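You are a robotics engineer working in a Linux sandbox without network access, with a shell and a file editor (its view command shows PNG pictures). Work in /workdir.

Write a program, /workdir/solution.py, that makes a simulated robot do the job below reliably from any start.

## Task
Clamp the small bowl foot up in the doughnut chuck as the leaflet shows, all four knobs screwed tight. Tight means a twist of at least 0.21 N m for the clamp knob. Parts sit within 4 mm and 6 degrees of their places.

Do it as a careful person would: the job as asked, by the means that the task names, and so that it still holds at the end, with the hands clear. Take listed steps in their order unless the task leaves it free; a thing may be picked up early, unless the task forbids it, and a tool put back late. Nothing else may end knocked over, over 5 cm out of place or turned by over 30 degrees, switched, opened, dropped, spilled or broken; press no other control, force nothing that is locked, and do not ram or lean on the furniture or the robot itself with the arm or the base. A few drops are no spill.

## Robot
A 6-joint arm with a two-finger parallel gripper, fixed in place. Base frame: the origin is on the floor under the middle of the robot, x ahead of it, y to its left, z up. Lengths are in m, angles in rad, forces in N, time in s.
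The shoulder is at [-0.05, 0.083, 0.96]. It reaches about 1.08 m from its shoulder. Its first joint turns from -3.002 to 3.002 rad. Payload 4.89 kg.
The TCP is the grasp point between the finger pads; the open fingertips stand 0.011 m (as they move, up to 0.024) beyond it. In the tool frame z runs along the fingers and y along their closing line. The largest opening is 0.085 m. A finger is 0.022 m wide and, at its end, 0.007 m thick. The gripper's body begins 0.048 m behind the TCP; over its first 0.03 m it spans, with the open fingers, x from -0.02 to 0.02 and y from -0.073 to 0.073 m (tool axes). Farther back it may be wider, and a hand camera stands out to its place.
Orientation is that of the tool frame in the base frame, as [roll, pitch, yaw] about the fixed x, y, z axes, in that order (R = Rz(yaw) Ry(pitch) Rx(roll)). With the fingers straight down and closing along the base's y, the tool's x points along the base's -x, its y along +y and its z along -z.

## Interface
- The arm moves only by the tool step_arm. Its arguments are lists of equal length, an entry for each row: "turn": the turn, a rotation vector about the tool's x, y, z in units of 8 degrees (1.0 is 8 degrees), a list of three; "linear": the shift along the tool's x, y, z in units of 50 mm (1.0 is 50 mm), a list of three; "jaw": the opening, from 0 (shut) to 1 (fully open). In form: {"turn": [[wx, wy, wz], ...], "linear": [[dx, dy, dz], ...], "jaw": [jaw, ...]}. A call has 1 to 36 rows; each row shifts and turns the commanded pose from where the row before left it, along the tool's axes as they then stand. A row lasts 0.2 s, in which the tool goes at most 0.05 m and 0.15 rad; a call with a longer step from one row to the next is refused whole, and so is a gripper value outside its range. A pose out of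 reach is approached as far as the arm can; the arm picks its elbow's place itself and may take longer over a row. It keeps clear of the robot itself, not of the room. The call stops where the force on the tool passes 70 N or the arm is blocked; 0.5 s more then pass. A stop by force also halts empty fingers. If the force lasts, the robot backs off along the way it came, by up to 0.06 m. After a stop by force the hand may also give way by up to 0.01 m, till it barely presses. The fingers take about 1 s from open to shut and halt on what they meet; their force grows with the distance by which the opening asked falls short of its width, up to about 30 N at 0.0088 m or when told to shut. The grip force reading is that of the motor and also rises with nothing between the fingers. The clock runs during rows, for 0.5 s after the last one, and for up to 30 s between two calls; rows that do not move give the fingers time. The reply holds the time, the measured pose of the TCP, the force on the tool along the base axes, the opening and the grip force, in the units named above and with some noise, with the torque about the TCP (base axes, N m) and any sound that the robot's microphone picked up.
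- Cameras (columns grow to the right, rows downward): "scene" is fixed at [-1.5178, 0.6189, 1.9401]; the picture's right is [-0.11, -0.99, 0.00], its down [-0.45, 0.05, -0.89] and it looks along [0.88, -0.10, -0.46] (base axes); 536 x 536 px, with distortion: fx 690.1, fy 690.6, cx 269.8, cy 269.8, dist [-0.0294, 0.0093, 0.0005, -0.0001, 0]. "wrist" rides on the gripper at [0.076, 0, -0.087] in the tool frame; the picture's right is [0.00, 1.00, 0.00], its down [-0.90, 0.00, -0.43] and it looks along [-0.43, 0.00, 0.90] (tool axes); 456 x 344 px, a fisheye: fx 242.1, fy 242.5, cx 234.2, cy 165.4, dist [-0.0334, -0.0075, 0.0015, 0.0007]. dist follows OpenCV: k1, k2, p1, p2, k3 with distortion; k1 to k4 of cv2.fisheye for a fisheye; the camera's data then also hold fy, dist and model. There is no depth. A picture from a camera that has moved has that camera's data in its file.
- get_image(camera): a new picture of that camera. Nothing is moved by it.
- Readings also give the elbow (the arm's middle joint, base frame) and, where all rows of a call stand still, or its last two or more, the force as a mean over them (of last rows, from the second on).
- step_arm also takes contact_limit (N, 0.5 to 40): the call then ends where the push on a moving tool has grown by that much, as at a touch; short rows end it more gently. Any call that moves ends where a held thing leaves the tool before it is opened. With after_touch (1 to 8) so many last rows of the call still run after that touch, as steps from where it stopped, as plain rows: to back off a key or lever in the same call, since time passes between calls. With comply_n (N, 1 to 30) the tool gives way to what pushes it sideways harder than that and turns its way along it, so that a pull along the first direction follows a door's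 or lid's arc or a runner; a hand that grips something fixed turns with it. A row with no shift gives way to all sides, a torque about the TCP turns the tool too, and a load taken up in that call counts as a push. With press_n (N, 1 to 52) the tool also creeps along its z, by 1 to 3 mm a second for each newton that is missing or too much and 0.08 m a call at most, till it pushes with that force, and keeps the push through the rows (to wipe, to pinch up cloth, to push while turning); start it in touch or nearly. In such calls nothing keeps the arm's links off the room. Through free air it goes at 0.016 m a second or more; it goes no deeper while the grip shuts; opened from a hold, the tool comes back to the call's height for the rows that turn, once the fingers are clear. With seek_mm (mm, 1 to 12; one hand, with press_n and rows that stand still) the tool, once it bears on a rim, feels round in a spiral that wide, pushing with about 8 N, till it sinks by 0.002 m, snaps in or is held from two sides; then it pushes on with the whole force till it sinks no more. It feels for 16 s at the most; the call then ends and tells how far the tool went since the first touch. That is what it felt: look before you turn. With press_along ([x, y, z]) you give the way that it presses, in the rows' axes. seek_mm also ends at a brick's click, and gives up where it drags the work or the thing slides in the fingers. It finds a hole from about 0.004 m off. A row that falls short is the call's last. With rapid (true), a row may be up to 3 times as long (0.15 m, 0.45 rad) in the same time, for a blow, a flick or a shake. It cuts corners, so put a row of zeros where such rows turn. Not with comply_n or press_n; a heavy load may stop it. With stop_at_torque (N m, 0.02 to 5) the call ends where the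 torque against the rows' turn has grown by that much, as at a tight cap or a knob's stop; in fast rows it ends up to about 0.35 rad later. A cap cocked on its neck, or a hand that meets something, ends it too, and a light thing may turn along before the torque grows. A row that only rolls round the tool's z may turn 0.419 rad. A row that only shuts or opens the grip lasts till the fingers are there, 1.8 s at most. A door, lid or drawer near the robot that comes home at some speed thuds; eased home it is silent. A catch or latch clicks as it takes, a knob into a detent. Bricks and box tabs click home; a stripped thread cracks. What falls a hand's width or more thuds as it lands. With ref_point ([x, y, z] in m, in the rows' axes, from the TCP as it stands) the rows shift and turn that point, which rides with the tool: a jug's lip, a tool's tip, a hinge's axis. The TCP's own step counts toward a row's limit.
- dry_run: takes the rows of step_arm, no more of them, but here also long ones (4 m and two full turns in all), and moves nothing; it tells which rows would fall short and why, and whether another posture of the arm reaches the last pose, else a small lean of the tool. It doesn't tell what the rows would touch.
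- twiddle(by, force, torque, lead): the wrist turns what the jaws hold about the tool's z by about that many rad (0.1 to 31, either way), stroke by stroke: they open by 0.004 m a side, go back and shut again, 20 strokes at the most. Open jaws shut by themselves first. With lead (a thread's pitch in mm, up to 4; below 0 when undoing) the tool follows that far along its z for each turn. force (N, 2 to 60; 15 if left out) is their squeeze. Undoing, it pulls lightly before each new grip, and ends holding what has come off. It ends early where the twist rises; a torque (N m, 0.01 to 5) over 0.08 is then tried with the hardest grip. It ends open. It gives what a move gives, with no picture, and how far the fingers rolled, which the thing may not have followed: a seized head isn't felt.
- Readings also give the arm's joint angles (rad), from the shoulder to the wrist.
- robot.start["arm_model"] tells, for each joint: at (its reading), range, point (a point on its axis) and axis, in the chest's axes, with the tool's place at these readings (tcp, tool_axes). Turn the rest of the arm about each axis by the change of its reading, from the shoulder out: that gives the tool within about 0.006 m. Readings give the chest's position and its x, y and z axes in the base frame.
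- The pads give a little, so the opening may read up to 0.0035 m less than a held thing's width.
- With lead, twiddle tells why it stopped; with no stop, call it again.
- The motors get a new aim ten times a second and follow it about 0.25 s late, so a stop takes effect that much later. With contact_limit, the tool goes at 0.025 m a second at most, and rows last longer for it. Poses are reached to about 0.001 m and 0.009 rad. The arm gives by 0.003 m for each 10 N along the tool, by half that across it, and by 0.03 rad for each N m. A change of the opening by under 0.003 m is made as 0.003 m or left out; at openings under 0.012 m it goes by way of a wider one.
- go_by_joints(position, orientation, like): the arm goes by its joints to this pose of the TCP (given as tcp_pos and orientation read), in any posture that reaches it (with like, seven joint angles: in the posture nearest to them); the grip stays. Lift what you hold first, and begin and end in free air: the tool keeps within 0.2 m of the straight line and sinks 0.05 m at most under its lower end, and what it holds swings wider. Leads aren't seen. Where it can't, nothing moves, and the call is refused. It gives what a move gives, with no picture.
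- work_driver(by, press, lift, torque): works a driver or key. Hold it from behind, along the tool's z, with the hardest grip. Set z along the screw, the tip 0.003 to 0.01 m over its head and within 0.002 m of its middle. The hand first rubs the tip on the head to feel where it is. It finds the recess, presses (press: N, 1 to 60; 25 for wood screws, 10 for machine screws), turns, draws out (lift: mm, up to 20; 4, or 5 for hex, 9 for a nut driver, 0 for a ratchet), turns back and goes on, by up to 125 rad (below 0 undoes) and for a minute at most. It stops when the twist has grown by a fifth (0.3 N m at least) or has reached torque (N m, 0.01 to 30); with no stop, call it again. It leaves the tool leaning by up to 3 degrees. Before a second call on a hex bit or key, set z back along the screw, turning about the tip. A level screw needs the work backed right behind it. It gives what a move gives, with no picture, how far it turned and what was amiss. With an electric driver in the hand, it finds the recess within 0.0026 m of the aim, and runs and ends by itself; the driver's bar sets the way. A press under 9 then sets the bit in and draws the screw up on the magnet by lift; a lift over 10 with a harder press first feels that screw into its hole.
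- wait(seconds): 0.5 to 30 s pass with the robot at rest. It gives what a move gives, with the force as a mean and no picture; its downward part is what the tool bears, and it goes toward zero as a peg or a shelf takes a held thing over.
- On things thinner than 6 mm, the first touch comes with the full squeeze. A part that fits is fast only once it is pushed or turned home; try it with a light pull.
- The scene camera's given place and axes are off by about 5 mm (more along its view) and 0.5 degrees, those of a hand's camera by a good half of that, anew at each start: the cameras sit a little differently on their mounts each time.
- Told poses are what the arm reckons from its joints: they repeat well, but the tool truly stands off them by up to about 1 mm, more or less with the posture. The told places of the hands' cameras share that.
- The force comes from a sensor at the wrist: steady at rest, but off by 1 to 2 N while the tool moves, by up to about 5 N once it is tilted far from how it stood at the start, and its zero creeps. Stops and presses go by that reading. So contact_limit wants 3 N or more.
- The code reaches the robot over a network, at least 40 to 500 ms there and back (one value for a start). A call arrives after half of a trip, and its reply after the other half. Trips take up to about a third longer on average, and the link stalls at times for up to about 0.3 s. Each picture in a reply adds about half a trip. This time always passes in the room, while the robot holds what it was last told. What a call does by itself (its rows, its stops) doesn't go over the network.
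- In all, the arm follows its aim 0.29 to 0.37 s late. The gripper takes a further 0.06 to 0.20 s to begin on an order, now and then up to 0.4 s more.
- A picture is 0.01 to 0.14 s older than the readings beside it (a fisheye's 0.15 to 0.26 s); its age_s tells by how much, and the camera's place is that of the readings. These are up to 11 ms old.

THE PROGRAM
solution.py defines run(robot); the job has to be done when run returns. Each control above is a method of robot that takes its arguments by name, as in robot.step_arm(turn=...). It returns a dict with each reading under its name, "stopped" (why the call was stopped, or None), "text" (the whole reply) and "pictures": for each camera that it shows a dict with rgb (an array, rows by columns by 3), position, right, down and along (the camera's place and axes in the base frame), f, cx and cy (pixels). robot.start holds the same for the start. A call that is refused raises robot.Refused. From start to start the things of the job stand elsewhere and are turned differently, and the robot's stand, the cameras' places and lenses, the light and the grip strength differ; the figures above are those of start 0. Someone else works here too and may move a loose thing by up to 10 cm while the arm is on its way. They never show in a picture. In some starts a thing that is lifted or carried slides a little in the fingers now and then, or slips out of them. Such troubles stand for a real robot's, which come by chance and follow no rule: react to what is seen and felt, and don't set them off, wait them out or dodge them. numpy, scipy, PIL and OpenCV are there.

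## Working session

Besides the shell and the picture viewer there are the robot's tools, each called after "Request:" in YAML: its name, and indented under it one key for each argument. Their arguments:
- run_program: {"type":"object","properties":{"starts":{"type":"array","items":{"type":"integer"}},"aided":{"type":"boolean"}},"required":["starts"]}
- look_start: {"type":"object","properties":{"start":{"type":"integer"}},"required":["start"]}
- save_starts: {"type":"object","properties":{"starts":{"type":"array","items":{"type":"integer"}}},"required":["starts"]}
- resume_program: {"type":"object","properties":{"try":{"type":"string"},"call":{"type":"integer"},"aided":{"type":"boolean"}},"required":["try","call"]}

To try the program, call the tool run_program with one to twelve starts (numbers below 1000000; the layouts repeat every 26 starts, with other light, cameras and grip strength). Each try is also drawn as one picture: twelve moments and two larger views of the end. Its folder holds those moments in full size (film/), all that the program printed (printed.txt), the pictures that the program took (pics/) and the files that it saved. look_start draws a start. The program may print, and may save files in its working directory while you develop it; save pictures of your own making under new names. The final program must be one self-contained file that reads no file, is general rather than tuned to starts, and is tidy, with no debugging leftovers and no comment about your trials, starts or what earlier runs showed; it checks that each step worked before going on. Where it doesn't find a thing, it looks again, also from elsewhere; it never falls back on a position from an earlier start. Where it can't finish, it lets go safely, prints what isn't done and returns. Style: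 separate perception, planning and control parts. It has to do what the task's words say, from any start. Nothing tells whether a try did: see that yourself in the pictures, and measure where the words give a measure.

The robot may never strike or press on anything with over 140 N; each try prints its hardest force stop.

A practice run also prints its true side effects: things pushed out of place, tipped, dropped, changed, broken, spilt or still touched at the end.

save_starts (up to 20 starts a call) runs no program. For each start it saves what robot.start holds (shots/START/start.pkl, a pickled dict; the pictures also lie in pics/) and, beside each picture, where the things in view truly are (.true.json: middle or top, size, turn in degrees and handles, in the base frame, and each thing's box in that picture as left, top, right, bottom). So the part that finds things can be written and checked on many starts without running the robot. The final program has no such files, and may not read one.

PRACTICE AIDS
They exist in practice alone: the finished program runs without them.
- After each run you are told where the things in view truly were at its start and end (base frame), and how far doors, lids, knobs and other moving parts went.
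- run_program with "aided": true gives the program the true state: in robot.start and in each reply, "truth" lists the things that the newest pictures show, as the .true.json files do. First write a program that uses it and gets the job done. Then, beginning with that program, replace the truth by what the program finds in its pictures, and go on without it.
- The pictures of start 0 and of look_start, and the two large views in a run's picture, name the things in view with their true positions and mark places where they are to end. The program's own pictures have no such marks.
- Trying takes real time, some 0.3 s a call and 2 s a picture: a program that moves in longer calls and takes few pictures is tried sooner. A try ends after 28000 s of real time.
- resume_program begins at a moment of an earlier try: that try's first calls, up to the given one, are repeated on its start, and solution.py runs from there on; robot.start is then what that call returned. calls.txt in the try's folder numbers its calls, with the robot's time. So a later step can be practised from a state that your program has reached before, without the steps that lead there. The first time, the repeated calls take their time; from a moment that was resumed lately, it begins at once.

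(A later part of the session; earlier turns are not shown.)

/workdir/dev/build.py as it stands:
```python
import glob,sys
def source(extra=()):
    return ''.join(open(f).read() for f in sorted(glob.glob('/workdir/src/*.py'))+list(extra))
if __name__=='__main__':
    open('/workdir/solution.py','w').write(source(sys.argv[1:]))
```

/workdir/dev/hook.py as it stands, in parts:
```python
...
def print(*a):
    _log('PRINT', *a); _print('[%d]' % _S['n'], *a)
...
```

View /workdir/view/m15616.png

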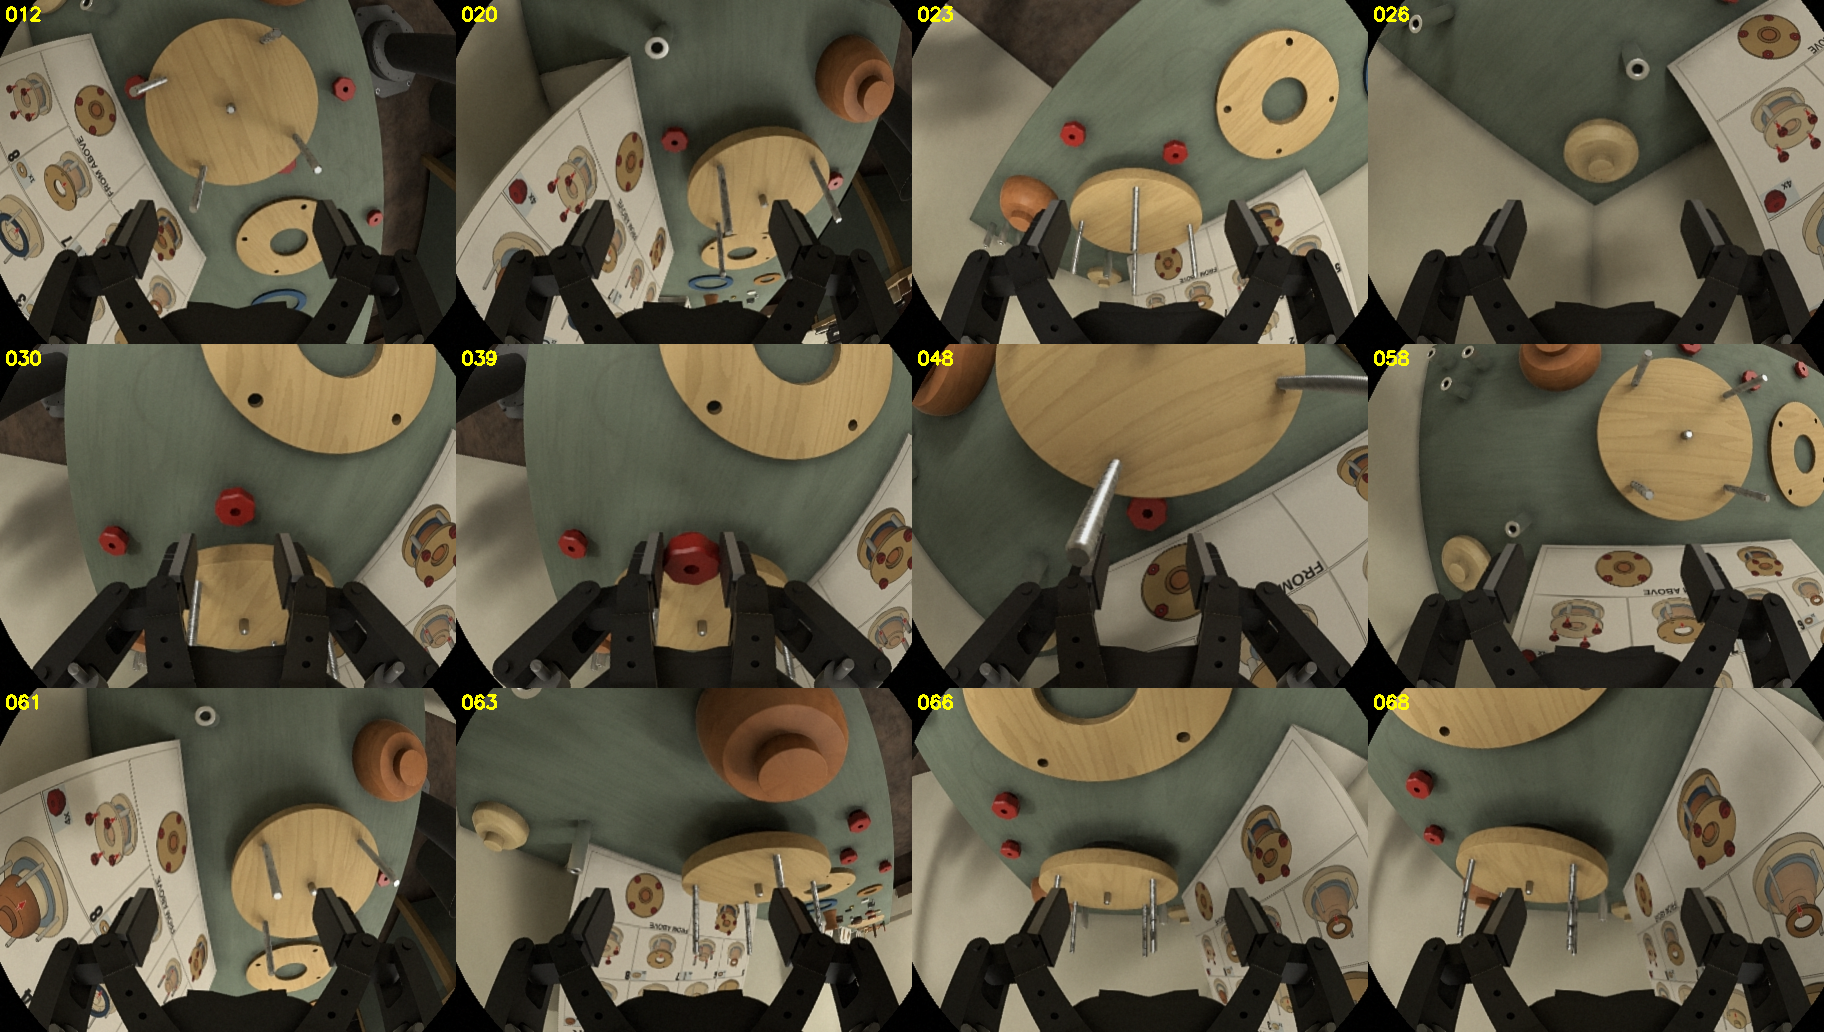

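```bash
cd /workdir; cat src/34_plan.py
```

```text
@dataclass(frozen=True)
class Hold:
    """How a part is held and seated; heights are measured from its underside."""
    width: float        # gap between the fingers on it
    tips: float         # height that the fingertips go down to
    offset: float = 0.0     # from its axis to the middle of the wall that is gripped
    lean: float = 0.0       # most that the hand may lean while seating it
    drop: float = 0.0       # left for it to fall, where the inner finger meets the part below
    ease: float = 0.0       # by which the hand rises before it lets go
    spare: float = 0.012    # by which the fingers open to let go
    along: float = 0.0      # where the fingertips go on its axis when it lies on its side


HOLDS = {BLOCK: Hold(0.032, 0.030, lean=0.45),
         PAD: Hold(0.019, 0.003, offset=0.0575, drop=0.019, ease=0.004, spare=0.007),
         BOWL: Hold(0.044, 0.048, lean=0.45),
         COLLAR: Hold(0.023, 0.003, offset=0.0325, drop=0.011, ease=0.0005, spare=0.007),
         SLEEVE: Hold(0.019, 0.028, lean=1.0, along=0.036),
         RING: Hold(0.060, 0.003, offset=0.0625, spare=0.0045),
         KNOB: Hold(0.0315, 0.004, along=0.0105)}
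SPINS = np.arange(24) * np.pi / 12
LEANS = np.radians([0, 12, 24, 35, 45, 54, 62, 67])
ROOMY, OPENING = 0.010, 0.012
LEAST_ROOMS = (0.001, -0.002, -0.005)   # beyond the margins of the obstacles; the smaller ones only in need


def slack(kind):
    """How far a part can slide down in the fingers and still be held."""
    return kind.height - HOLDS[kind].tips


def in_fingers(thing, tool, gap):
    """A held part in the tool frame. Along their closing line the fingers fix its place better than a picture can."""
    load = Thing(thing.kind, tool.inverse() @ thing.frame)
    across = np.sign(load.middle[1]) * (thing.kind.radius - gap / 2) * (thing.kind in FLAT)
    return Thing(thing.kind, load.frame.shifted([0, across - load.middle[1], 0]))


def tipped(kind, middle, tilt, yaw):
    """Frame of a part whose axis is tipped by `tilt` toward `yaw`."""
    axes = turn(UP * yaw) @ turn([0, tilt, 0])
    return Pose(middle - axes[:, 2] * kind.height / 2, axes)


def grip_width(kind, held):
    """Gap between the fingers on a part that has this frame in the tool's."""
    return kind.height if abs(held.R[1, 2]) > 0.7 else HOLDS[kind].width


def tips_at(point, width, yaw, lean, aside=0.0):
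    """Tool pose with the fingertips, `aside` from their middle, at a point."""
    hand = Pose.hand(point, yaw, lean)
    return hand.shifted(-hand.R @ [aside, 0, finger_reach(width)])


def grips_lying(thing, lean):
    """A part on its side is gripped across its axis or by its two ends."""
    kind, hold = thing.kind, HOLDS[thing.kind]
    depth = UP * max(-0.003, 0.002 + 0.011 * np.sin(lean) - kind.radius)
    frames = [tipped(kind, thing.middle, end.tilt, bearing(end.frame.R[:, 2]))
              for end in [thing] + [thing.flipped()] * (kind is SLEEVE)]
    for way in (1, -1):
        for frame in frames:
            point = frame.to_base(UP * hold.along) + depth
            yield tips_at(point, hold.width, bearing(-way * frame.R[:, 2]), way * lean), frame
        for side in (1, -1) if abs(np.cos(thing.tilt)) < 0.1 else ():
            yield tips_at(thing.middle + depth, kind.height, bearing(side * frames[0].R[:, 1]), way * lean), frames[0]


def grips_standing(thing, lean, corner):
    """A part on either end is gripped across its axis, or by its wall if it is a ring.

    A knob may also be held toward the fingertips' upper corner, up to `corner` from their middle.
    """
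    kind, hold, sink = thing.kind, HOLDS[thing.kind], 0.011 * np.sin(lean)
    base = thing.frame if thing.tilt < np.pi / 2 else thing.flipped().frame
    on_its_head = thing.tilt >= np.pi / 2 and kind not in SYMMETRIC
    tips = 0.002 if on_its_head else hold.tips
    for yaw, way, side in product(SPINS, (1, -1) if lean else (1,), (1, -1) if hold.offset else (0,)):
        frame = base @ tipped(kind, UP * kind.height / 2, np.pi, yaw + np.pi * (way > 0)) if on_its_head else base
        if kind is SLEEVE:
            contacts = product((-0.004 * way,) if lean else (0, 0.004, -0.004), (tips, tips + 0.012))
        else:
            aside, lowest = 0.006 * min(lean / 0.6, 1), max(tips - sink, 0.0012) if hold.offset else tips
            contacts = [(way * aside, lowest + sink - aside * np.sin(lean))]
        if kind is KNOB and corner:
            up_the_tip = min(0.011 + corner, 0.0135 / max(np.sin(lean), 0.1))
            contacts += [(sign * (0.011 - up_the_tip), max(0.0015 + up_the_tip * np.sin(lean), tips))
                         for sign in ((way,) if lean else (1, -1))]
        for aside, height in contacts:
            point = side * hold.offset * heading(yaw + np.pi / 2) + UP * height
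            yield base @ tips_at(point, hold.width, yaw, way * lean, aside), frame


def grips(thing, lean, corner):
    """Tool poses that close on a part, leaning by so much; each with the frame that the part is then held by."""
    if thing.kind in (BLOCK, BOWL) and thing.tilt > np.pi / 3:
        return ()
    return grips_lying(thing, lean) if thing.on_its_side else grips_standing(thing, lean, corner)


def steps_along(way, count):
    """So many shifts on each leg of a way that starts at zero."""
    return [start + part * (end - start) for start, end in zip([0 * UP, *way], way) if np.any(end != start)
            for part in np.arange(1, count + 1) / count]


@dataclass
class Pick:
    """A way to take a part: from `hover` to `grip`, then through the `exits`; `goals` are frames it may go to."""
    thing: Thing
    frame: Pose
    hover: Pose
    grip: Pose
    exits: list
    cost: float
    lean: float = 0.0
    goals: tuple = ()
    seats_it: bool = False

    @property
    def width(self):
        return grip_width(self.thing.kind, self.grip.inverse() @ self.frame)


class Planner:
    """Chooses grips, places to put things, and places to look from.

    `least` is the room that the hand must have; poses near the `failed` ones are shunned.
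    """

    def __init__(self, kinematics, scene):
        self.kinematics, self.scene = kinematics, scene
        self.failed, self.least = [], LEAST_ROOMS[0]

    def failures_near(self, pose):
        return sum(pose.near(failed, 0.03, 0.4) for failed in self.failed)

    def corner(self, seats_it):
        """How far off the middle of the fingertips a knob may be held; not at all if it is to be screwed on."""
        return 0.0 if seats_it else np.interp(self.least, LEAST_ROOMS[::-1], (0.012, 0.0075, 0.005))

    def space(self, without=None):
        scene = self.scene
        return Space(self.kinematics, scene.bench, scene.chuck, scene.seated,
                     [thing for thing in scene.loose if thing is not without], scene.clutter)

    def space_at_step(self, kind, without):
        """The space as it will be when the parts before this kind are seated."""
        scene, earlier = self.scene, PARTS[:PARTS.index(kind)]
        seated = [Thing(other, standing(seat)) for other in earlier for seat in scene.free_seats(other)]
        loose = [thing for thing in scene.loose if thing.kind not in earlier and thing is not without]
        return Space(self.kinematics, scene.bench, scene.chuck, scene.seated + seated, loose, scene.clutter)

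    def seat_frames(self, kind):
        seats, yaw = self.scene.free_seats(kind), bearing(self.scene.chuck.R[:, 0])
        return [standing(seat, yaw + spin) for seat in seats for spin in (SPINS[::6] if kind is RING else SPINS)]

    @staticmethod
    def entry(kind, goal):
        """How far above a goal a part is brought before it is lowered by feel."""
        on_chuck = goal.p[2] > CHUCK_Z - 0.005
        return slack(kind) + 0.009 + (CHUCK_Z + STUD_HEIGHT - goal.p[2] if on_chuck else 0.01)

    def best_goal(self, space, kind, held, goals, first_will_do=False):
        """Of the frames that a held part may go to, the one with room and with the hand least turned."""
        hold, in_hand = HOLDS[kind], held.inverse()
        entries = [(goal @ in_hand).shifted(UP * self.entry(kind, goal)) for goal in goals]
        awkwardness = [0.002 * abs(wrap(pose.yaw - self.scene.bench.yaw)) + 0.004 * self.failures_near(pose)
                       for pose in entries]
        best, best_score = None, -np.inf
        for index in np.argsort(awkwardness):
            if ROOMY - awkwardness[index] <= best_score:
                break
            goal, tool = goals[index], goals[index] @ in_hand
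            if angle_between(tool.R[:, 2], -UP) > LEANS[-1] + 0.05:
                continue
            low = hold.drop + 0.012 if hold.offset and goal.p[2] > CHUCK_Z - 0.005 else 0.0
            poses = [tool.shifted(UP * rise) for rise in np.linspace(low, self.entry(kind, goal), 5)]
            room = space.least_room(poses, grip_width(kind, held) + hold.spare, self.least)
            if room >= self.least and min(room, ROOMY) - awkwardness[index] > best_score:
                best, best_score = goal, min(room, ROOMY) - awkwardness[index]
                if first_will_do:
                    break
        return best

    def ways_out(self, space, thing):
        """Shifts (a little up, aside, up) by which a part comes out freely, the shortest first."""
        points, away = thing.surface(), bearing(thing.middle - self.scene.chuck.p)
        needed = min(space.distance(points).min() - 0.001, 0.004)
        nearer = bearing(self.kinematics.shoulder - thing.middle)
        directions = heading(np.r_[away, nearer, away + np.array([0.7, -0.7, 1.4, -1.4, np.pi / 2, -np.pi / 2])])

        def is_free(way):
            return all(space.distance(points + shift).min() > needed for shift in steps_along(way, 6))

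        ways = []
        for slide in [0 * UP] + [length * direction for length in (0.02, 0.04, 0.07) for direction in directions]:
            lifts = (0.02, 0.012, 0.005, 0.0005) if slide.any() else (0.02,)
            free = list(filter(is_free, (np.cumsum([lift * UP, slide, (0.07 - lift) * UP], axis=0) for lift in lifts)))
            ways += free[:1] + free[1:][-1:]
        return ways

    @staticmethod
    def lean_cost(lean):
        return 0.015 * lean + 0.02 * lean ** 2

    def pick_with(self, space, thing, grip, frame, ways):
        """The pick that uses this grip, without goals as yet; None where the hand has no room."""
        width, target = grip_width(thing.kind, grip.inverse() @ frame), np.array(cylinders_of(thing, 0.0))
        backing = [grip.shifted(-back * grip.R[:, 2]) for back in (0, 0.015, 0.035, 0.07)]
        room = space.least_room(backing, width + OPENING, self.least, target=target)
        for way in ways if room >= self.least else ():
            if space.least_room(map(grip.shifted, steps_along(way, 2)), width, self.least) >= self.least:
                hidden = 1 - np.mean(in_sight(thing.surface(), backing[-1].to_base(CAMERA), self.scene.screens()))
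                at_limit = self.kinematics.balls(backing[-1].shifted(0.04 * UP)) is None
                cost = (0.002 * abs(wrap(grip.yaw - self.scene.bench.yaw)) - min(room, ROOMY) - 4 * min(room, 0)
                        + 0.01 * hidden + 0.01 * at_limit
                        + self.lean_cost(angle_between(grip.R[:, 2], -UP)) + 0.2 * (grip.p[2] - thing.middle[2])
                        + 0.02 * self.failures_near(backing[-1]) + 0.008 * (width != HOLDS[thing.kind].width))
                return Pick(thing, frame, backing[-1], grip, [grip.shifted(shift) for shift in way], cost)
        return None

    def plan(self, space, thing, leans, goals, seats_it):
        """The best pick of a part after which it can be put at one of the goals."""
        ways, corner, best = self.ways_out(space, thing), self.corner(seats_it), None
        for lean in leans if ways else ():
            picks = [self.pick_with(space, thing, *choice, ways) for choice in grips(thing, lean, corner)]
            for pick in sorted(filter(None, picks), key=lambda pick: pick.cost)[:8]:
                if best and pick.cost >= best.cost:
                    break
                if self.best_goal(space, thing.kind, pick.grip.inverse() @ pick.frame, goals, first_will_do=True):
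                    best = replace(pick, lean=lean, goals=goals, seats_it=seats_it)
            if best and best.cost < self.lean_cost(lean + 0.2) - 0.2 * ROOMY:
                break
        return best

    def plan_seating(self, thing, space=None):
        """A pick after which the part can go straight onto the chuck."""
        kind = thing.kind
        if thing.tilt > np.pi / 4 and kind not in SYMMETRIC:
            return None
        leans = LEANS[3:] if thing.on_its_side else LEANS[LEANS <= HOLDS[kind].lean]
        return self.plan(space or self.space(thing), thing, leans, self.seat_frames(kind), True)

    def rests_at(self, space, kind, spot, quarters):
        """Frames of a part that rests so many quarter turns from upright; on its side only where it can be stood up."""
        if quarters != 1:
            return [tipped(kind, spot + UP * kind.height / 2, quarters * np.pi / 2, spin) for spin in SPINS]
        frames = [tipped(kind, spot + UP * kind.radius, np.pi / 2, yaw) for yaw in self.scene.bench.yaw + SPINS[6:19:2]]
        upright = self.rests_at(space, kind, spot, 0)
        return [frame for frame in frames if self.plan(space, Thing(kind, frame), LEANS[3:4], upright, False)]

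    def plan_move(self, thing, leans, quarters):
        """A pick that brings a part to a free spot, to rest there so many quarter turns from upright."""
        space = self.space(thing)
        for spot in self.free_spots(space, thing.kind, thing.middle, thing):
            pick = self.plan(space, thing, leans, self.rests_at(space, thing.kind, spot, quarters), False)
            if pick:
                return pick
        return None

    def plan_shift(self, thing):
        """A pick that brings a part into the open, a quarter turn nearer to upright if there is room for that."""
        quarters = 1 if thing.on_its_side else 2 * (thing.kind is KNOB and thing.tilt > np.pi / 4)
        righting = self.plan_move(thing, LEANS[3:], quarters - 1) if quarters else None
        return righting or self.plan_move(thing, LEANS, quarters)

    def plan_room(self, thing):
        """A pick that takes a close neighbour away from a part."""
        def gap(other):
            return apart(other.middle, thing.middle) - other.kind.radius - thing.kind.radius

        neighbours = sorted((other for other in self.scene.loose if other is not thing and gap(other) < 0.05), key=gap)
        return next(filter(None, map(self.plan_shift, neighbours)), None)

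    def next_pick(self, kind):
        """The best way to get on with the parts of this kind; None where the hand has no room for any."""
        tries = list(product(LEAST_ROOMS, (self.plan_seating, self.plan_shift)))
        for self.least, plan in (*tries[:-2], (LEAST_ROOMS[0], self.plan_room), *tries[-2:]):
            picks = [pick for pick in map(plan, self.scene.loose_of(kind)) if pick]
            if picks:
                return min(picks, key=lambda pick: pick.cost)
        return None

    def early_shift(self):
        """A pick that moves a small part away from the chuck, if it could not be taken there in its turn."""
        for self.least, thing in product(LEAST_ROOMS, self.scene.loose_of(KNOB) + self.scene.loose_of(SLEEVE)):
            if apart(thing.middle, self.scene.chuck.p) < 0.2:
                pick = not self.plan_seating(thing, self.space_at_step(thing.kind, thing)) and self.plan_shift(thing)
                if pick:
                    return pick
        return None

    def plan_nudge(self, thing, seat):
        """A pose with the shut fingertips over the high side of a hanging ring, from which they can draw it home."""
        kind, space = thing.kind, self.space(thing)
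        high = bearing(seat - thing.frame.p - 0.05 * thing.frame.R[:, 2])
        for swerve in sorted(wrap(SPINS), key=abs):
            spot = (kind.bore + 0.015) * heading(high + swerve) + kind.height * UP
            for yaw in sorted(high + swerve + SPINS[::6], key=lambda yaw: abs(wrap(yaw - self.scene.bench.yaw))):
                over, home = (tips_at(place + spot, 0.0, yaw, 0.0) for place in (thing.frame.p + 0.035 * UP, seat))
                poses = [over, over.shifted(-0.03 * UP), home, home.shifted(0.06 * UP)]
                if space.least_room(poses, 0.0, 0.001) >= 0.001 and not self.failures_near(over):
                    return over
        raise Trouble(f"the hand has no room to press the {kind.name} down")

    def adjusted(self, pick):
        """The same pick for the part's newest place; None if it has gone or the hand has no room any more."""
        thing, space = pick.thing, self.space(pick.thing)
        near = [choice for choice in grips(thing, pick.lean, self.corner(pick.seats_it))
                if choice[0].near(pick.grip, 0.015, 0.15)]
        if thing not in self.scene.loose or not near:
            return None
        held = pick.grip.to_tool(pick.frame.p)
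        grip, frame = min(near, key=lambda choice: np.linalg.norm(choice[0].to_tool(choice[1].p) - held))
        self.least -= 0.001
        fresh = self.pick_with(space, thing, grip, frame, self.ways_out(space, thing))
        return fresh and replace(fresh, lean=pick.lean, goals=pick.goals, seats_it=pick.seats_it)

    def free_spots(self, space, kind, near, without=None, count=3):
        """A few places on the bench where a part stands free and can be taken for seating."""
        grid = Grid(self.scene.chuck.p, 0.3, 0.7, 0.015, self.scene.bench.yaw)
        points = grid.points(BENCH_Z).reshape(-1, 3)
        later = self.space_at_step(kind, without)
        around = np.min([where.distance(points + UP * z) for where in (space, later) for z in (0.005, 0.045)], 0)
        around, edge = around - kind.radius, self.scene.bench.room_at(points) - kind.radius
        score = (np.minimum(around, 0.05) + 0.5 * np.minimum(edge, 0.08) - 0.08 * np.linalg.norm(points - near, axis=1)
                 - np.maximum(np.linalg.norm(points - self.kinematics.shoulder, axis=1) - 0.85, 0))
        score[(around < 0.008) | (edge < 0.015)] = -np.inf
        for _ in range(15):
            spot = points[score.argmax()]
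            if score.max() == -np.inf or count == 0:
                return
            score[np.linalg.norm(points - spot, axis=1) < 0.05] = -np.inf
            if self.plan(later, Thing(kind, standing(spot)), LEANS[:1], self.seat_frames(kind), True):
                count -= 1
                yield spot

    def viewpoints(self, kind, point, distance):
        """Free poses from which the camera looks straight at a point, high enough to pass over a lost part."""
        space, poses = self.space(), []
        for swerve, lean in product((0, 0.75, -0.75, 1.5, -1.5, 2.2, -2.2), (-0.25, 0.05, 0.3, 0.65)):
            hand = Pose.hand(point, self.scene.bench.yaw + swerve, lean)
            pose = hand.shifted(-hand.R @ (CAMERA + distance * CAMERA_AXIS))
            if (pose.p[2] > BENCH_Z + 0.08 + 1.5 * kind.radius and space.room(pose, OPEN) > 0.02
                    and not self.failures_near(pose)
                    and in_sight(point[None], pose.to_base(CAMERA), self.scene.screens())[0]):
                poses.append(pose)
        return poses

    def best_view(self, kind, camera, points, weights):
        """A pose that shows the thick of the weighted points, as far as it can be seen, and many of the others."""
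        def gain(pose):
            return weights @ camera.shows(points, pose) * (1 - 0.04 * abs(wrap(pose.yaw - self.scene.bench.yaw)))

        crowding = (cdist(points, points) < 0.07) @ weights
        for focus in np.argsort(-weights * crowding)[:200]:
            poses = [pose for pose in self.viewpoints(kind, points[focus], max(0.3, 0.26 + kind.radius))
                     if camera.shows(points[[focus]], pose)[0] > 0.3]
            weights[focus] = 0
            if poses:
                return max(poses, key=gain)
        raise Trouble("no place to look from")

    def views_round(self, lead):
        """Three poses that show a lead from sides as different as may be, and from above if they can."""
        poses, eyes = self.viewpoints(lead.kind, lead.point, 0.2 + 1.5 * lead.kind.radius), [lead.view.place]
        for _ in range(min(3, len(poses))):
            places = np.array([pose.to_base(CAMERA) for pose in poses])
            best = np.argmax(np.linalg.norm(places[:, None] - eyes, axis=-1).min(1) + 1.5 * places[:, 2])
            eyes.append(places[best])
            yield poses.pop(best)
```

```bash
cd /workdir; cat dev/resume.py | head -40; cat dev/hook.py | head -60; cat > dev/peek.py <<'E'

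def run(robot):
    s = robot.start
    print(s['text'][:900])
    r = robot.get_image(camera='wrist')
    print([ (t.get('name'), t.get('middle')) for t in r.get('truth', []) if 'knob' in str(t.get('name'))])
    r = robot.get_image(camera='scene')
    print([ (t.get('name'), t.get('middle')) for t in r.get('truth', []) if 'knob' in str(t.get('name'))])
E
python3 dev/build.py dev/peek.py
```

```text
def _resume(robot):
    d = pickle.load(open('/workdir/runs/%s/shots.pkl' % _FROM[0], 'rb')); c = d['scene']; B = c['bench']; s = d['shots'][_FROM[1]]
    th = lambda t: Thing(PARTS[t[0]], Pose(t[1], t[2]))
    j = Job.__new__(Job); _S['job'] = j
    j.kinematics = Kinematics(d['model']); j.arm = Arm(robot, j.kinematics); j.arm.mount[:] = d['mount']
    j.scene = S = Scene(PartFinder(c['green']), Bench(Pose(B[0], B[1]), *B[2:]), Pose(*c['chuck'])); S.clutter = c['clutter']
    S.seated = [th(t) for t in s['seated']]; S.loose = [th(t) for t in s['loose']]
    j.planner = Planner(j.kinematics, S); j.load = None; j.last_seen = S.chuck.p; j.overview = [j.look()]
    S.fallen = (S.missing() or [None])[0]
    try:
        j.persist(j.clear_chuck_side, tries=3, needed=False)
        for kind in PARTS: j.persist(lambda: j.seat_all(kind), tries=4); print('seated', kind.name); kind is _FROM[2] and 1 / 0
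    except (ZeroDivisionError, Trouble) as t: print('end', t)
_run = _resume
_FROM = ('046_start10416', 10, BLOCK)


import pickle, sys, time
np.set_printoptions(precision=4, suppress=True, linewidth=250)
_run, _LOG, _SHOTS, _S = run, [], [], {}
_WORD = {BLOCK: 'block', PAD: 'pad', BOWL: 'bowl', COLLAR: 'collar', SLEEVE: 'stop sleeve', RING: 'clamp ring', KNOB: 'clamp knob'}
def _log(*a): _LOG.append('%3d %6.1f ' % (_S['n'], _S['t']) + ' '.join(str(x) for x in a))
def _pk(t): return (PARTS.index(t.kind), t.frame.p, t.frame.R)
class _R:
    def __init__(s, r): s.r, s.start, s.Refused = r, r.start, r.Refused
    def __getattr__(s, name):
        def f(**k):
            rep = getattr(s.r, name)(**k); _S['n'] += 1; _S['t'] = rep.get('time_s', _S['t']); _S['rep'] = rep
            if name != 'get_image':
                o = {a: b for a, b in k.items() if a not in ('turn', 'linear', 'jaw', 'press_along')}
                _log('  ', name[:4], len(k.get('jaw', [])), o or '', np.array(rep['tcp_pos']), 'gap %.4f' % rep['finger_gap'], 'F', np.round(rep['ft_force'], 1), (rep['stopped'] or '')[8:75],
                     ('M %s ' % rep['moment'] + ' '.join(rep['text'].split('elbow')[-1][28:260].split())) if name == 'twiddle' or 'seek_mm' in k else '', rep.get('sound', ''), rep.get('sounds', ''))
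            return rep
        return f
def _truth(kind, p):
    T = [t for t in _S.get('truth') or [] if _WORD[kind] in t['name']]
    if not T: return ''
    t = min(T, key=lambda t: np.linalg.norm(p - t['centre']))
    return 'fit-true %s tilt %s yaw %s' % (np.round((p - t['centre']) * 1000, 1), t['tilt'], t['yaw'])
def _wrap(cls, name, after=None, before=None):
    f = getattr(cls, name)
    def g(s, *a, **k):
        if before: before(s, *a)
        r = f(s, *a, **k)
        if after: after(s, r, *a)
        return r
    setattr(cls, name, g)
def _shot(s, v):
    rep = _S['rep']; _S['truth'] = rep.get('truth'); pic = dict(rep['pictures']['wrist']); pic['rgb'] = cv2.imencode('.png', pic['rgb'])[1]
    fr = sys._getframe(2); tag = [f.f_code.co_name for f in (fr, fr.f_back, fr.f_back.f_back) if f.f_code.co_name not in ('look', 'look_from')][0]
    j = _S['job']
    _SHOTS.append(dict(n=_S['n'], tag=tag, pic=pic, p=s.pose.p, R=s.pose.R, gap=s.gap, truth=rep.get('truth'), load=j.load and _pk(j.load),
                       seated=j.scene and [_pk(t) for t in j.scene.seated], loose=j.scene and [_pk(t) for t in j.scene.loose]))
    _log('LOOK', len(_SHOTS) - 1, tag)
_wrap(Arm, 'look', _shot)
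def _m(m): return 'hits %d share %.2f tilt %.1f yaw %.1f %s' % (m.hits, m.share, np.degrees(m.thing.tilt), np.degrees(bearing(m.thing.frame.R[:, 0])), _truth(m.thing.kind, m.thing.middle))
_wrap(PartFinder, 'fit_held', lambda s, m, v, load, sl: _log('HELD', load.kind.name, 'moved', np.round((v.tool.to_tool(m.thing.middle) - load.middle) * 1000, 1), _m(m)))
_wrap(PartFinder, 'fit_free', lambda s, m, v, t: _log('SEATED', t.kind.name, 'off', np.round((m.thing.middle - t.middle) * 1000, 1), _m(m)))
_wrap(Job, 'take', before=lambda s, p: _log('TAKE', p.thing.kind.name, np.round(s.scene.bench.frame.to_tool(p.thing.middle), 3), 'tilt %.0f lean %.0f yaw %.0f seats %s cost %.4f' % (np.degrees(p.thing.tilt), np.degrees(p.lean), np.degrees(wrap(p.grip.yaw - s.scene.bench.yaw)), p.seats_it, p.cost)))
_wrap(Planner, 'adjusted', lambda s, r, p: _log('ADJ', r and np.round((r.grip.p - p.grip.p) * 1000, 1), _truth(p.thing.kind, p.thing.middle)))
_wrap(Job, 'lower', lambda s, r, g, e: _log('LOWER', r, '%.1f mm' % (1000 * s.height_over(g))))
_wrap(Job, 'survey', lambda s, r: _log('SURVEY', s.scene.chuck.p, s.arm.mount, 'missing', [k.name for k in s.scene.missing()]))
_wrap(Scene, 'examine', before=lambda s, l, v: _log('LEAD', l.kind.name, np.round(s.bench.frame.to_tool(l.point), 3), len(v)))
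_wrap(Traces, 'part', lambda s, m: _log('TRACES', m and _m(m), m and np.round(s.scene.bench.frame.to_tool(m.thing.middle), 3), m and 'fill %.2f' % s.fill(m.thing.middle, m.thing.frame.R[:, 2])))
_wrap(Job, 'press_collar', lambda s, r, seat: _log('PRESS', r, '%.1f' % (1000 * (s.arm.pose.p[2] - 0.035 - seat[2] - 0.008 - finger_reach(0.056)))))
_print = print
def print(*a):
    _log('PRINT', *a); _print('[%d]' % _S['n'], *a)
def run(robot):
    _S.update(n=0, t=0); init = Job.__init__
    def init2(s, r): init(s, r); _S['job'] = s
    Job.__init__ = init2; t0 = time.process_time()
    try: _run(_R(robot))
    finally:
        j = _S['job']; sc = j.scene
```

Request:
resume_program:
  try: "063_start15616"
  call: 39
  aided: true

```text
start 15616: the program ran to its end; ended at 111 s after 2 calls; force stops 0; side effects: none; picture: runs/064_start15616/film.png
truly, at the start (base frame, m): centring block middle [0.931, 0.362, 0.76], turned -71.0 degrees; rim pad middle [0.294, 0.826, 0.744], turned 66.0 degrees; small tenoned bowl middle [0.606, 0.257, 0.77], turned -50.0 degrees; cork collar middle [0.16, 0.708, 0.744], turned -164.0 degrees; clamp ring middle [0.397, 0.625, 0.746], turned -30.0 degrees; stop sleeve middle [0.686, 0.177, 0.771], turned -39.0 degrees; stop sleeve middle [0.723, 0.111, 0.771], turned -94.0 degrees; stop sleeve middle [0.796, 0.386, 0.771], turned -81.0 degrees; stop sleeve middle [0.735, 0.185, 0.771], turned 170.0 degrees; clamp knob middle [0.706, 0.477, 0.749], turned -62.0 degrees; clamp knob middle [0.485, 0.495, 0.749], turned 150.0 degrees; clamp knob middle [0.461, 0.367, 0.749], turned -79.0 degrees; clamp knob middle [0.269, 0.519, 0.749], turned 126.0 degrees
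truly, at the end (base frame, m): centring block middle [0.931, 0.362, 0.76], turned -71.0 degrees; rim pad middle [0.294, 0.826, 0.744], turned 66.0 degrees; small tenoned bowl middle [0.606, 0.257, 0.77], turned -50.0 degrees; cork collar middle [0.16, 0.708, 0.744], turned -164.0 degrees; clamp ring middle [0.397, 0.625, 0.746], turned -30.0 degrees; stop sleeve middle [0.686, 0.177, 0.771], turned -39.0 degrees; stop sleeve middle [0.723, 0.111, 0.771], turned -94.0 degrees; stop sleeve middle [0.796, 0.386, 0.771], turned -81.0 degrees; stop sleeve middle [0.735, 0.185, 0.771], turned 170.0 degrees; clamp knob middle [0.416, 0.465, 0.749], turned -135.0 degrees; clamp knob middle [0.461, 0.367, 0.749], turned -79.0 degrees; clamp knob middle [0.269, 0.519, 0.749], turned 126.0 degrees; doughnut chuck leaflet middle [0.704, 0.618, 0.887], turned -45.0 degrees
time_s: 110.4
tcp_pos: [0.6992, 0.4752, 0.7678]
orientation: [3.14, -0.002, -2.882]
ft_force: [0.0, -0.1, 0.2]
mean force: [0.05, -0.02, 0.52]
moment: [0.0, -0.02, 0.02]
finger_gap: 0.0
gripper_force: 25.1
joint angles: [0.469, 0.953, 0.0, 1.143, 2.093, 1.569, 0.209]
elbow: [0.3658, 0.1631, 1.206]
joints allow a turn about the tool's z of: [2.793, -3.142]
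chest position: [0.0, -0.0001, 0.9599]
chest axes: [[1.0, 0.0, 0.0], [0.0, 1.0, 0.0], [0.0, 0.0, 1.0]]
[('clamp knob', None), ('clamp knob', None), ('clamp knob', None)]
[('clamp knob', None), ('clamp knob', None), ('clamp knob', None)]
```

Request:
resume_program:
  try: "063_start15616"
  call: 40
  aided: true

```text
start 15616: the program ran to its end; ended at 113 s after 2 calls; force stops 0; side effects: none; picture: runs/065_start15616/film.png
truly, at the start (base frame, m): centring block middle [0.931, 0.362, 0.76], turned -71.0 degrees; rim pad middle [0.294, 0.826, 0.744], turned 66.0 degrees; small tenoned bowl middle [0.606, 0.257, 0.77], turned -50.0 degrees; cork collar middle [0.16, 0.708, 0.744], turned -164.0 degrees; clamp ring middle [0.397, 0.625, 0.746], turned -30.0 degrees; stop sleeve middle [0.686, 0.177, 0.771], turned -39.0 degrees; stop sleeve middle [0.723, 0.111, 0.771], turned -94.0 degrees; stop sleeve middle [0.796, 0.386, 0.771], turned -81.0 degrees; stop sleeve middle [0.735, 0.185, 0.771], turned 170.0 degrees; clamp knob middle [0.706, 0.477, 0.749], turned -62.0 degrees; clamp knob middle [0.485, 0.495, 0.749], turned 150.0 degrees; clamp knob middle [0.461, 0.367, 0.749], turned -79.0 degrees; clamp knob middle [0.269, 0.519, 0.749], turned 126.0 degrees
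truly, at the end (base frame, m): centring block middle [0.931, 0.362, 0.76], turned -71.0 degrees; rim pad middle [0.294, 0.826, 0.744], turned 66.0 degrees; small tenoned bowl middle [0.606, 0.257, 0.77], turned -50.0 degrees; cork collar middle [0.16, 0.708, 0.744], turned -164.0 degrees; clamp ring middle [0.397, 0.625, 0.746], turned -30.0 degrees; stop sleeve middle [0.686, 0.177, 0.771], turned -39.0 degrees; stop sleeve middle [0.723, 0.111, 0.771], turned -94.0 degrees; stop sleeve middle [0.796, 0.386, 0.771], turned -81.0 degrees; stop sleeve middle [0.735, 0.185, 0.771], turned 170.0 degrees; clamp knob middle [0.416, 0.465, 0.749], turned -135.0 degrees; clamp knob middle [0.461, 0.367, 0.749], turned -79.0 degrees; clamp knob middle [0.269, 0.519, 0.749], turned 126.0 degrees; doughnut chuck leaflet middle [0.704, 0.618, 0.887], turned -45.0 degrees
time_s: 112.4
tcp_pos: [0.6992, 0.4752, 0.7678]
orientation: [3.14, -0.002, -2.882]
ft_force: [-0.1, 0.0, 0.5]
mean force: [0.03, -0.02, 0.51]
moment: [-0.02, -0.03, 0.01]
finger_gap: 0.0433
gripper_force: 0.0
joint angles: [0.469, 0.953, 0.0, 1.143, 2.093, 1.569, 0.209]
elbow: [0.3658, 0.1631, 1.206]
joints allow a turn about the tool's z of: [2.793, -3.142]
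chest position: [0.0, -0.0001, 0.9599]
chest axes: [[1.0, 0.0, 0.0], [0.0, 1.0, 0.0], [0.0, 0.0, 1.0]]
[('clamp knob', None), ('clamp knob', None), ('clamp knob', None)]
[('clamp knob', None), ('clamp knob', None), ('clamp knob', None)]
```

Request:
resume_program:
  try: "063_start15616"
  call: 41
  aided: true

```text
start 15616: the program ran to its end; ended at 115 s after 2 calls; force stops 0; side effects: none; picture: runs/066_start15616/film.png
truly, at the start (base frame, m): centring block middle [0.931, 0.362, 0.76], turned -71.0 degrees; rim pad middle [0.294, 0.826, 0.744], turned 66.0 degrees; small tenoned bowl middle [0.606, 0.257, 0.77], turned -50.0 degrees; cork collar middle [0.16, 0.708, 0.744], turned -164.0 degrees; clamp ring middle [0.397, 0.625, 0.746], turned -30.0 degrees; stop sleeve middle [0.686, 0.177, 0.771], turned -39.0 degrees; stop sleeve middle [0.723, 0.111, 0.771], turned -94.0 degrees; stop sleeve middle [0.796, 0.386, 0.771], turned -81.0 degrees; stop sleeve middle [0.735, 0.185, 0.771], turned 170.0 degrees; clamp knob middle [0.706, 0.477, 0.749], turned -62.0 degrees; clamp knob middle [0.485, 0.495, 0.749], turned 150.0 degrees; clamp knob middle [0.461, 0.367, 0.749], turned -79.0 degrees; clamp knob middle [0.269, 0.519, 0.749], turned 126.0 degrees
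truly, at the end (base frame, m): centring block middle [0.931, 0.362, 0.76], turned -71.0 degrees; rim pad middle [0.294, 0.826, 0.744], turned 66.0 degrees; small tenoned bowl middle [0.606, 0.257, 0.77], turned -50.0 degrees; cork collar middle [0.16, 0.708, 0.744], turned -164.0 degrees; clamp ring middle [0.397, 0.625, 0.746], turned -30.0 degrees; stop sleeve middle [0.686, 0.177, 0.771], turned -39.0 degrees; stop sleeve middle [0.723, 0.111, 0.771], turned -94.0 degrees; stop sleeve middle [0.796, 0.386, 0.771], turned -81.0 degrees; stop sleeve middle [0.735, 0.185, 0.771], turned 170.0 degrees; clamp knob middle [0.416, 0.465, 0.749], turned -135.0 degrees; clamp knob middle [0.461, 0.367, 0.749], turned -79.0 degrees; clamp knob middle [0.269, 0.519, 0.749], turned 126.0 degrees; doughnut chuck leaflet middle [0.704, 0.618, 0.887], turned -45.0 degrees
time_s: 114.8
tcp_pos: [0.6988, 0.4748, 0.8378]
orientation: [3.14, -0.002, -2.882]
ft_force: [0.2, 0.0, -0.6]
mean force: [0.14, -0.02, -0.46]
moment: [-0.01, 0.03, -0.01]
finger_gap: 0.0433
gripper_force: 0.0
joint angles: [0.469, 0.869, 0.0, 1.105, 1.972, 1.569, 0.209]
elbow: [0.3458, 0.1531, 1.234]
joints allow a turn about the tool's z of: [2.793, -3.142]
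chest position: [0.0, -0.0001, 0.9599]
chest axes: [[1.0, 0.0, 0.0], [0.0, 1.0, 0.0], [0.0, 0.0, 1.0]]
[('clamp knob', None), ('clamp knob', None), ('clamp knob', None)]
[('clamp knob', None), ('clamp knob', None), ('clamp knob', None)]
```

Request:
resume_program:
  try: "063_start15616"
  call: 38
  aided: true

```text
start 15616: the program ran to its end; ended at 109 s after 2 calls; force stops 0; side effects: none; picture: runs/067_start15616/film.png
truly, at the start (base frame, m): centring block middle [0.931, 0.362, 0.76], turned -71.0 degrees; rim pad middle [0.294, 0.826, 0.744], turned 66.0 degrees; small tenoned bowl middle [0.606, 0.257, 0.77], turned -50.0 degrees; cork collar middle [0.16, 0.708, 0.744], turned -164.0 degrees; clamp ring middle [0.397, 0.625, 0.746], turned -30.0 degrees; stop sleeve middle [0.686, 0.177, 0.771], turned -39.0 degrees; stop sleeve middle [0.723, 0.111, 0.771], turned -94.0 degrees; stop sleeve middle [0.796, 0.386, 0.771], turned -81.0 degrees; stop sleeve middle [0.735, 0.185, 0.771], turned 170.0 degrees; clamp knob middle [0.706, 0.477, 0.749], turned -62.0 degrees; clamp knob middle [0.485, 0.495, 0.749], turned 150.0 degrees; clamp knob middle [0.461, 0.367, 0.749], turned -79.0 degrees; clamp knob middle [0.269, 0.519, 0.749], turned 126.0 degrees
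truly, at the end (base frame, m): centring block middle [0.931, 0.362, 0.76], turned -71.0 degrees; rim pad middle [0.294, 0.826, 0.744], turned 66.0 degrees; small tenoned bowl middle [0.606, 0.257, 0.77], turned -50.0 degrees; cork collar middle [0.16, 0.708, 0.744], turned -164.0 degrees; clamp ring middle [0.397, 0.625, 0.746], turned -30.0 degrees; stop sleeve middle [0.686, 0.177, 0.771], turned -39.0 degrees; stop sleeve middle [0.723, 0.111, 0.771], turned -94.0 degrees; stop sleeve middle [0.796, 0.386, 0.771], turned -81.0 degrees; stop sleeve middle [0.735, 0.185, 0.771], turned 170.0 degrees; clamp knob middle [0.416, 0.465, 0.749], turned -135.0 degrees; clamp knob middle [0.461, 0.367, 0.749], turned -79.0 degrees; clamp knob middle [0.269, 0.519, 0.749], turned 126.0 degrees; doughnut chuck leaflet middle [0.704, 0.618, 0.887], turned -45.0 degrees
time_s: 108.4
tcp_pos: [0.6992, 0.4752, 0.7678]
orientation: [3.14, -0.002, -2.875]
ft_force: [0.1, -0.2, 0.8]
moment: [0.01, 0.01, 0.0]
finger_gap: 0.044
gripper_force: 0.1
joint angles: [0.469, 0.953, 0.0, 1.141, 2.093, 1.569, 0.202]
elbow: [0.3662, 0.1628, 1.206]
joints allow a turn about the tool's z of: [2.793, -3.142]
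chest position: [0.0, -0.0001, 0.9599]
chest axes: [[1.0, 0.0, 0.0], [0.0, 1.0, 0.0], [0.0, 0.0, 1.0]]
[('clamp knob', None), ('clamp knob', None), ('clamp knob', None)]
[('clamp knob', None), ('clamp knob', None), ('clamp knob', None)]
```

```bash
cd /workdir; python3 - <<'E'
import glob,cv2,numpy as np
ims=[]
for d in ('067','064','066'):
    f=sorted(glob.glob('runs/%s_start15616/pics/*_wrist.png'%d))[-1]; print(f)
    ims.append(cv2.putText(cv2.resize(cv2.imread(f),None,fx=1.3,fy=1.3),d,(5,20),0,.6,(0,255,255),2))
cv2.imwrite('view/m15616b.png',np.hstack(ims))
E
```

```text
runs/067_start15616/pics/053_wrist.png
runs/064_start15616/pics/054_wrist.png
runs/066_start15616/pics/058_wrist.png
```

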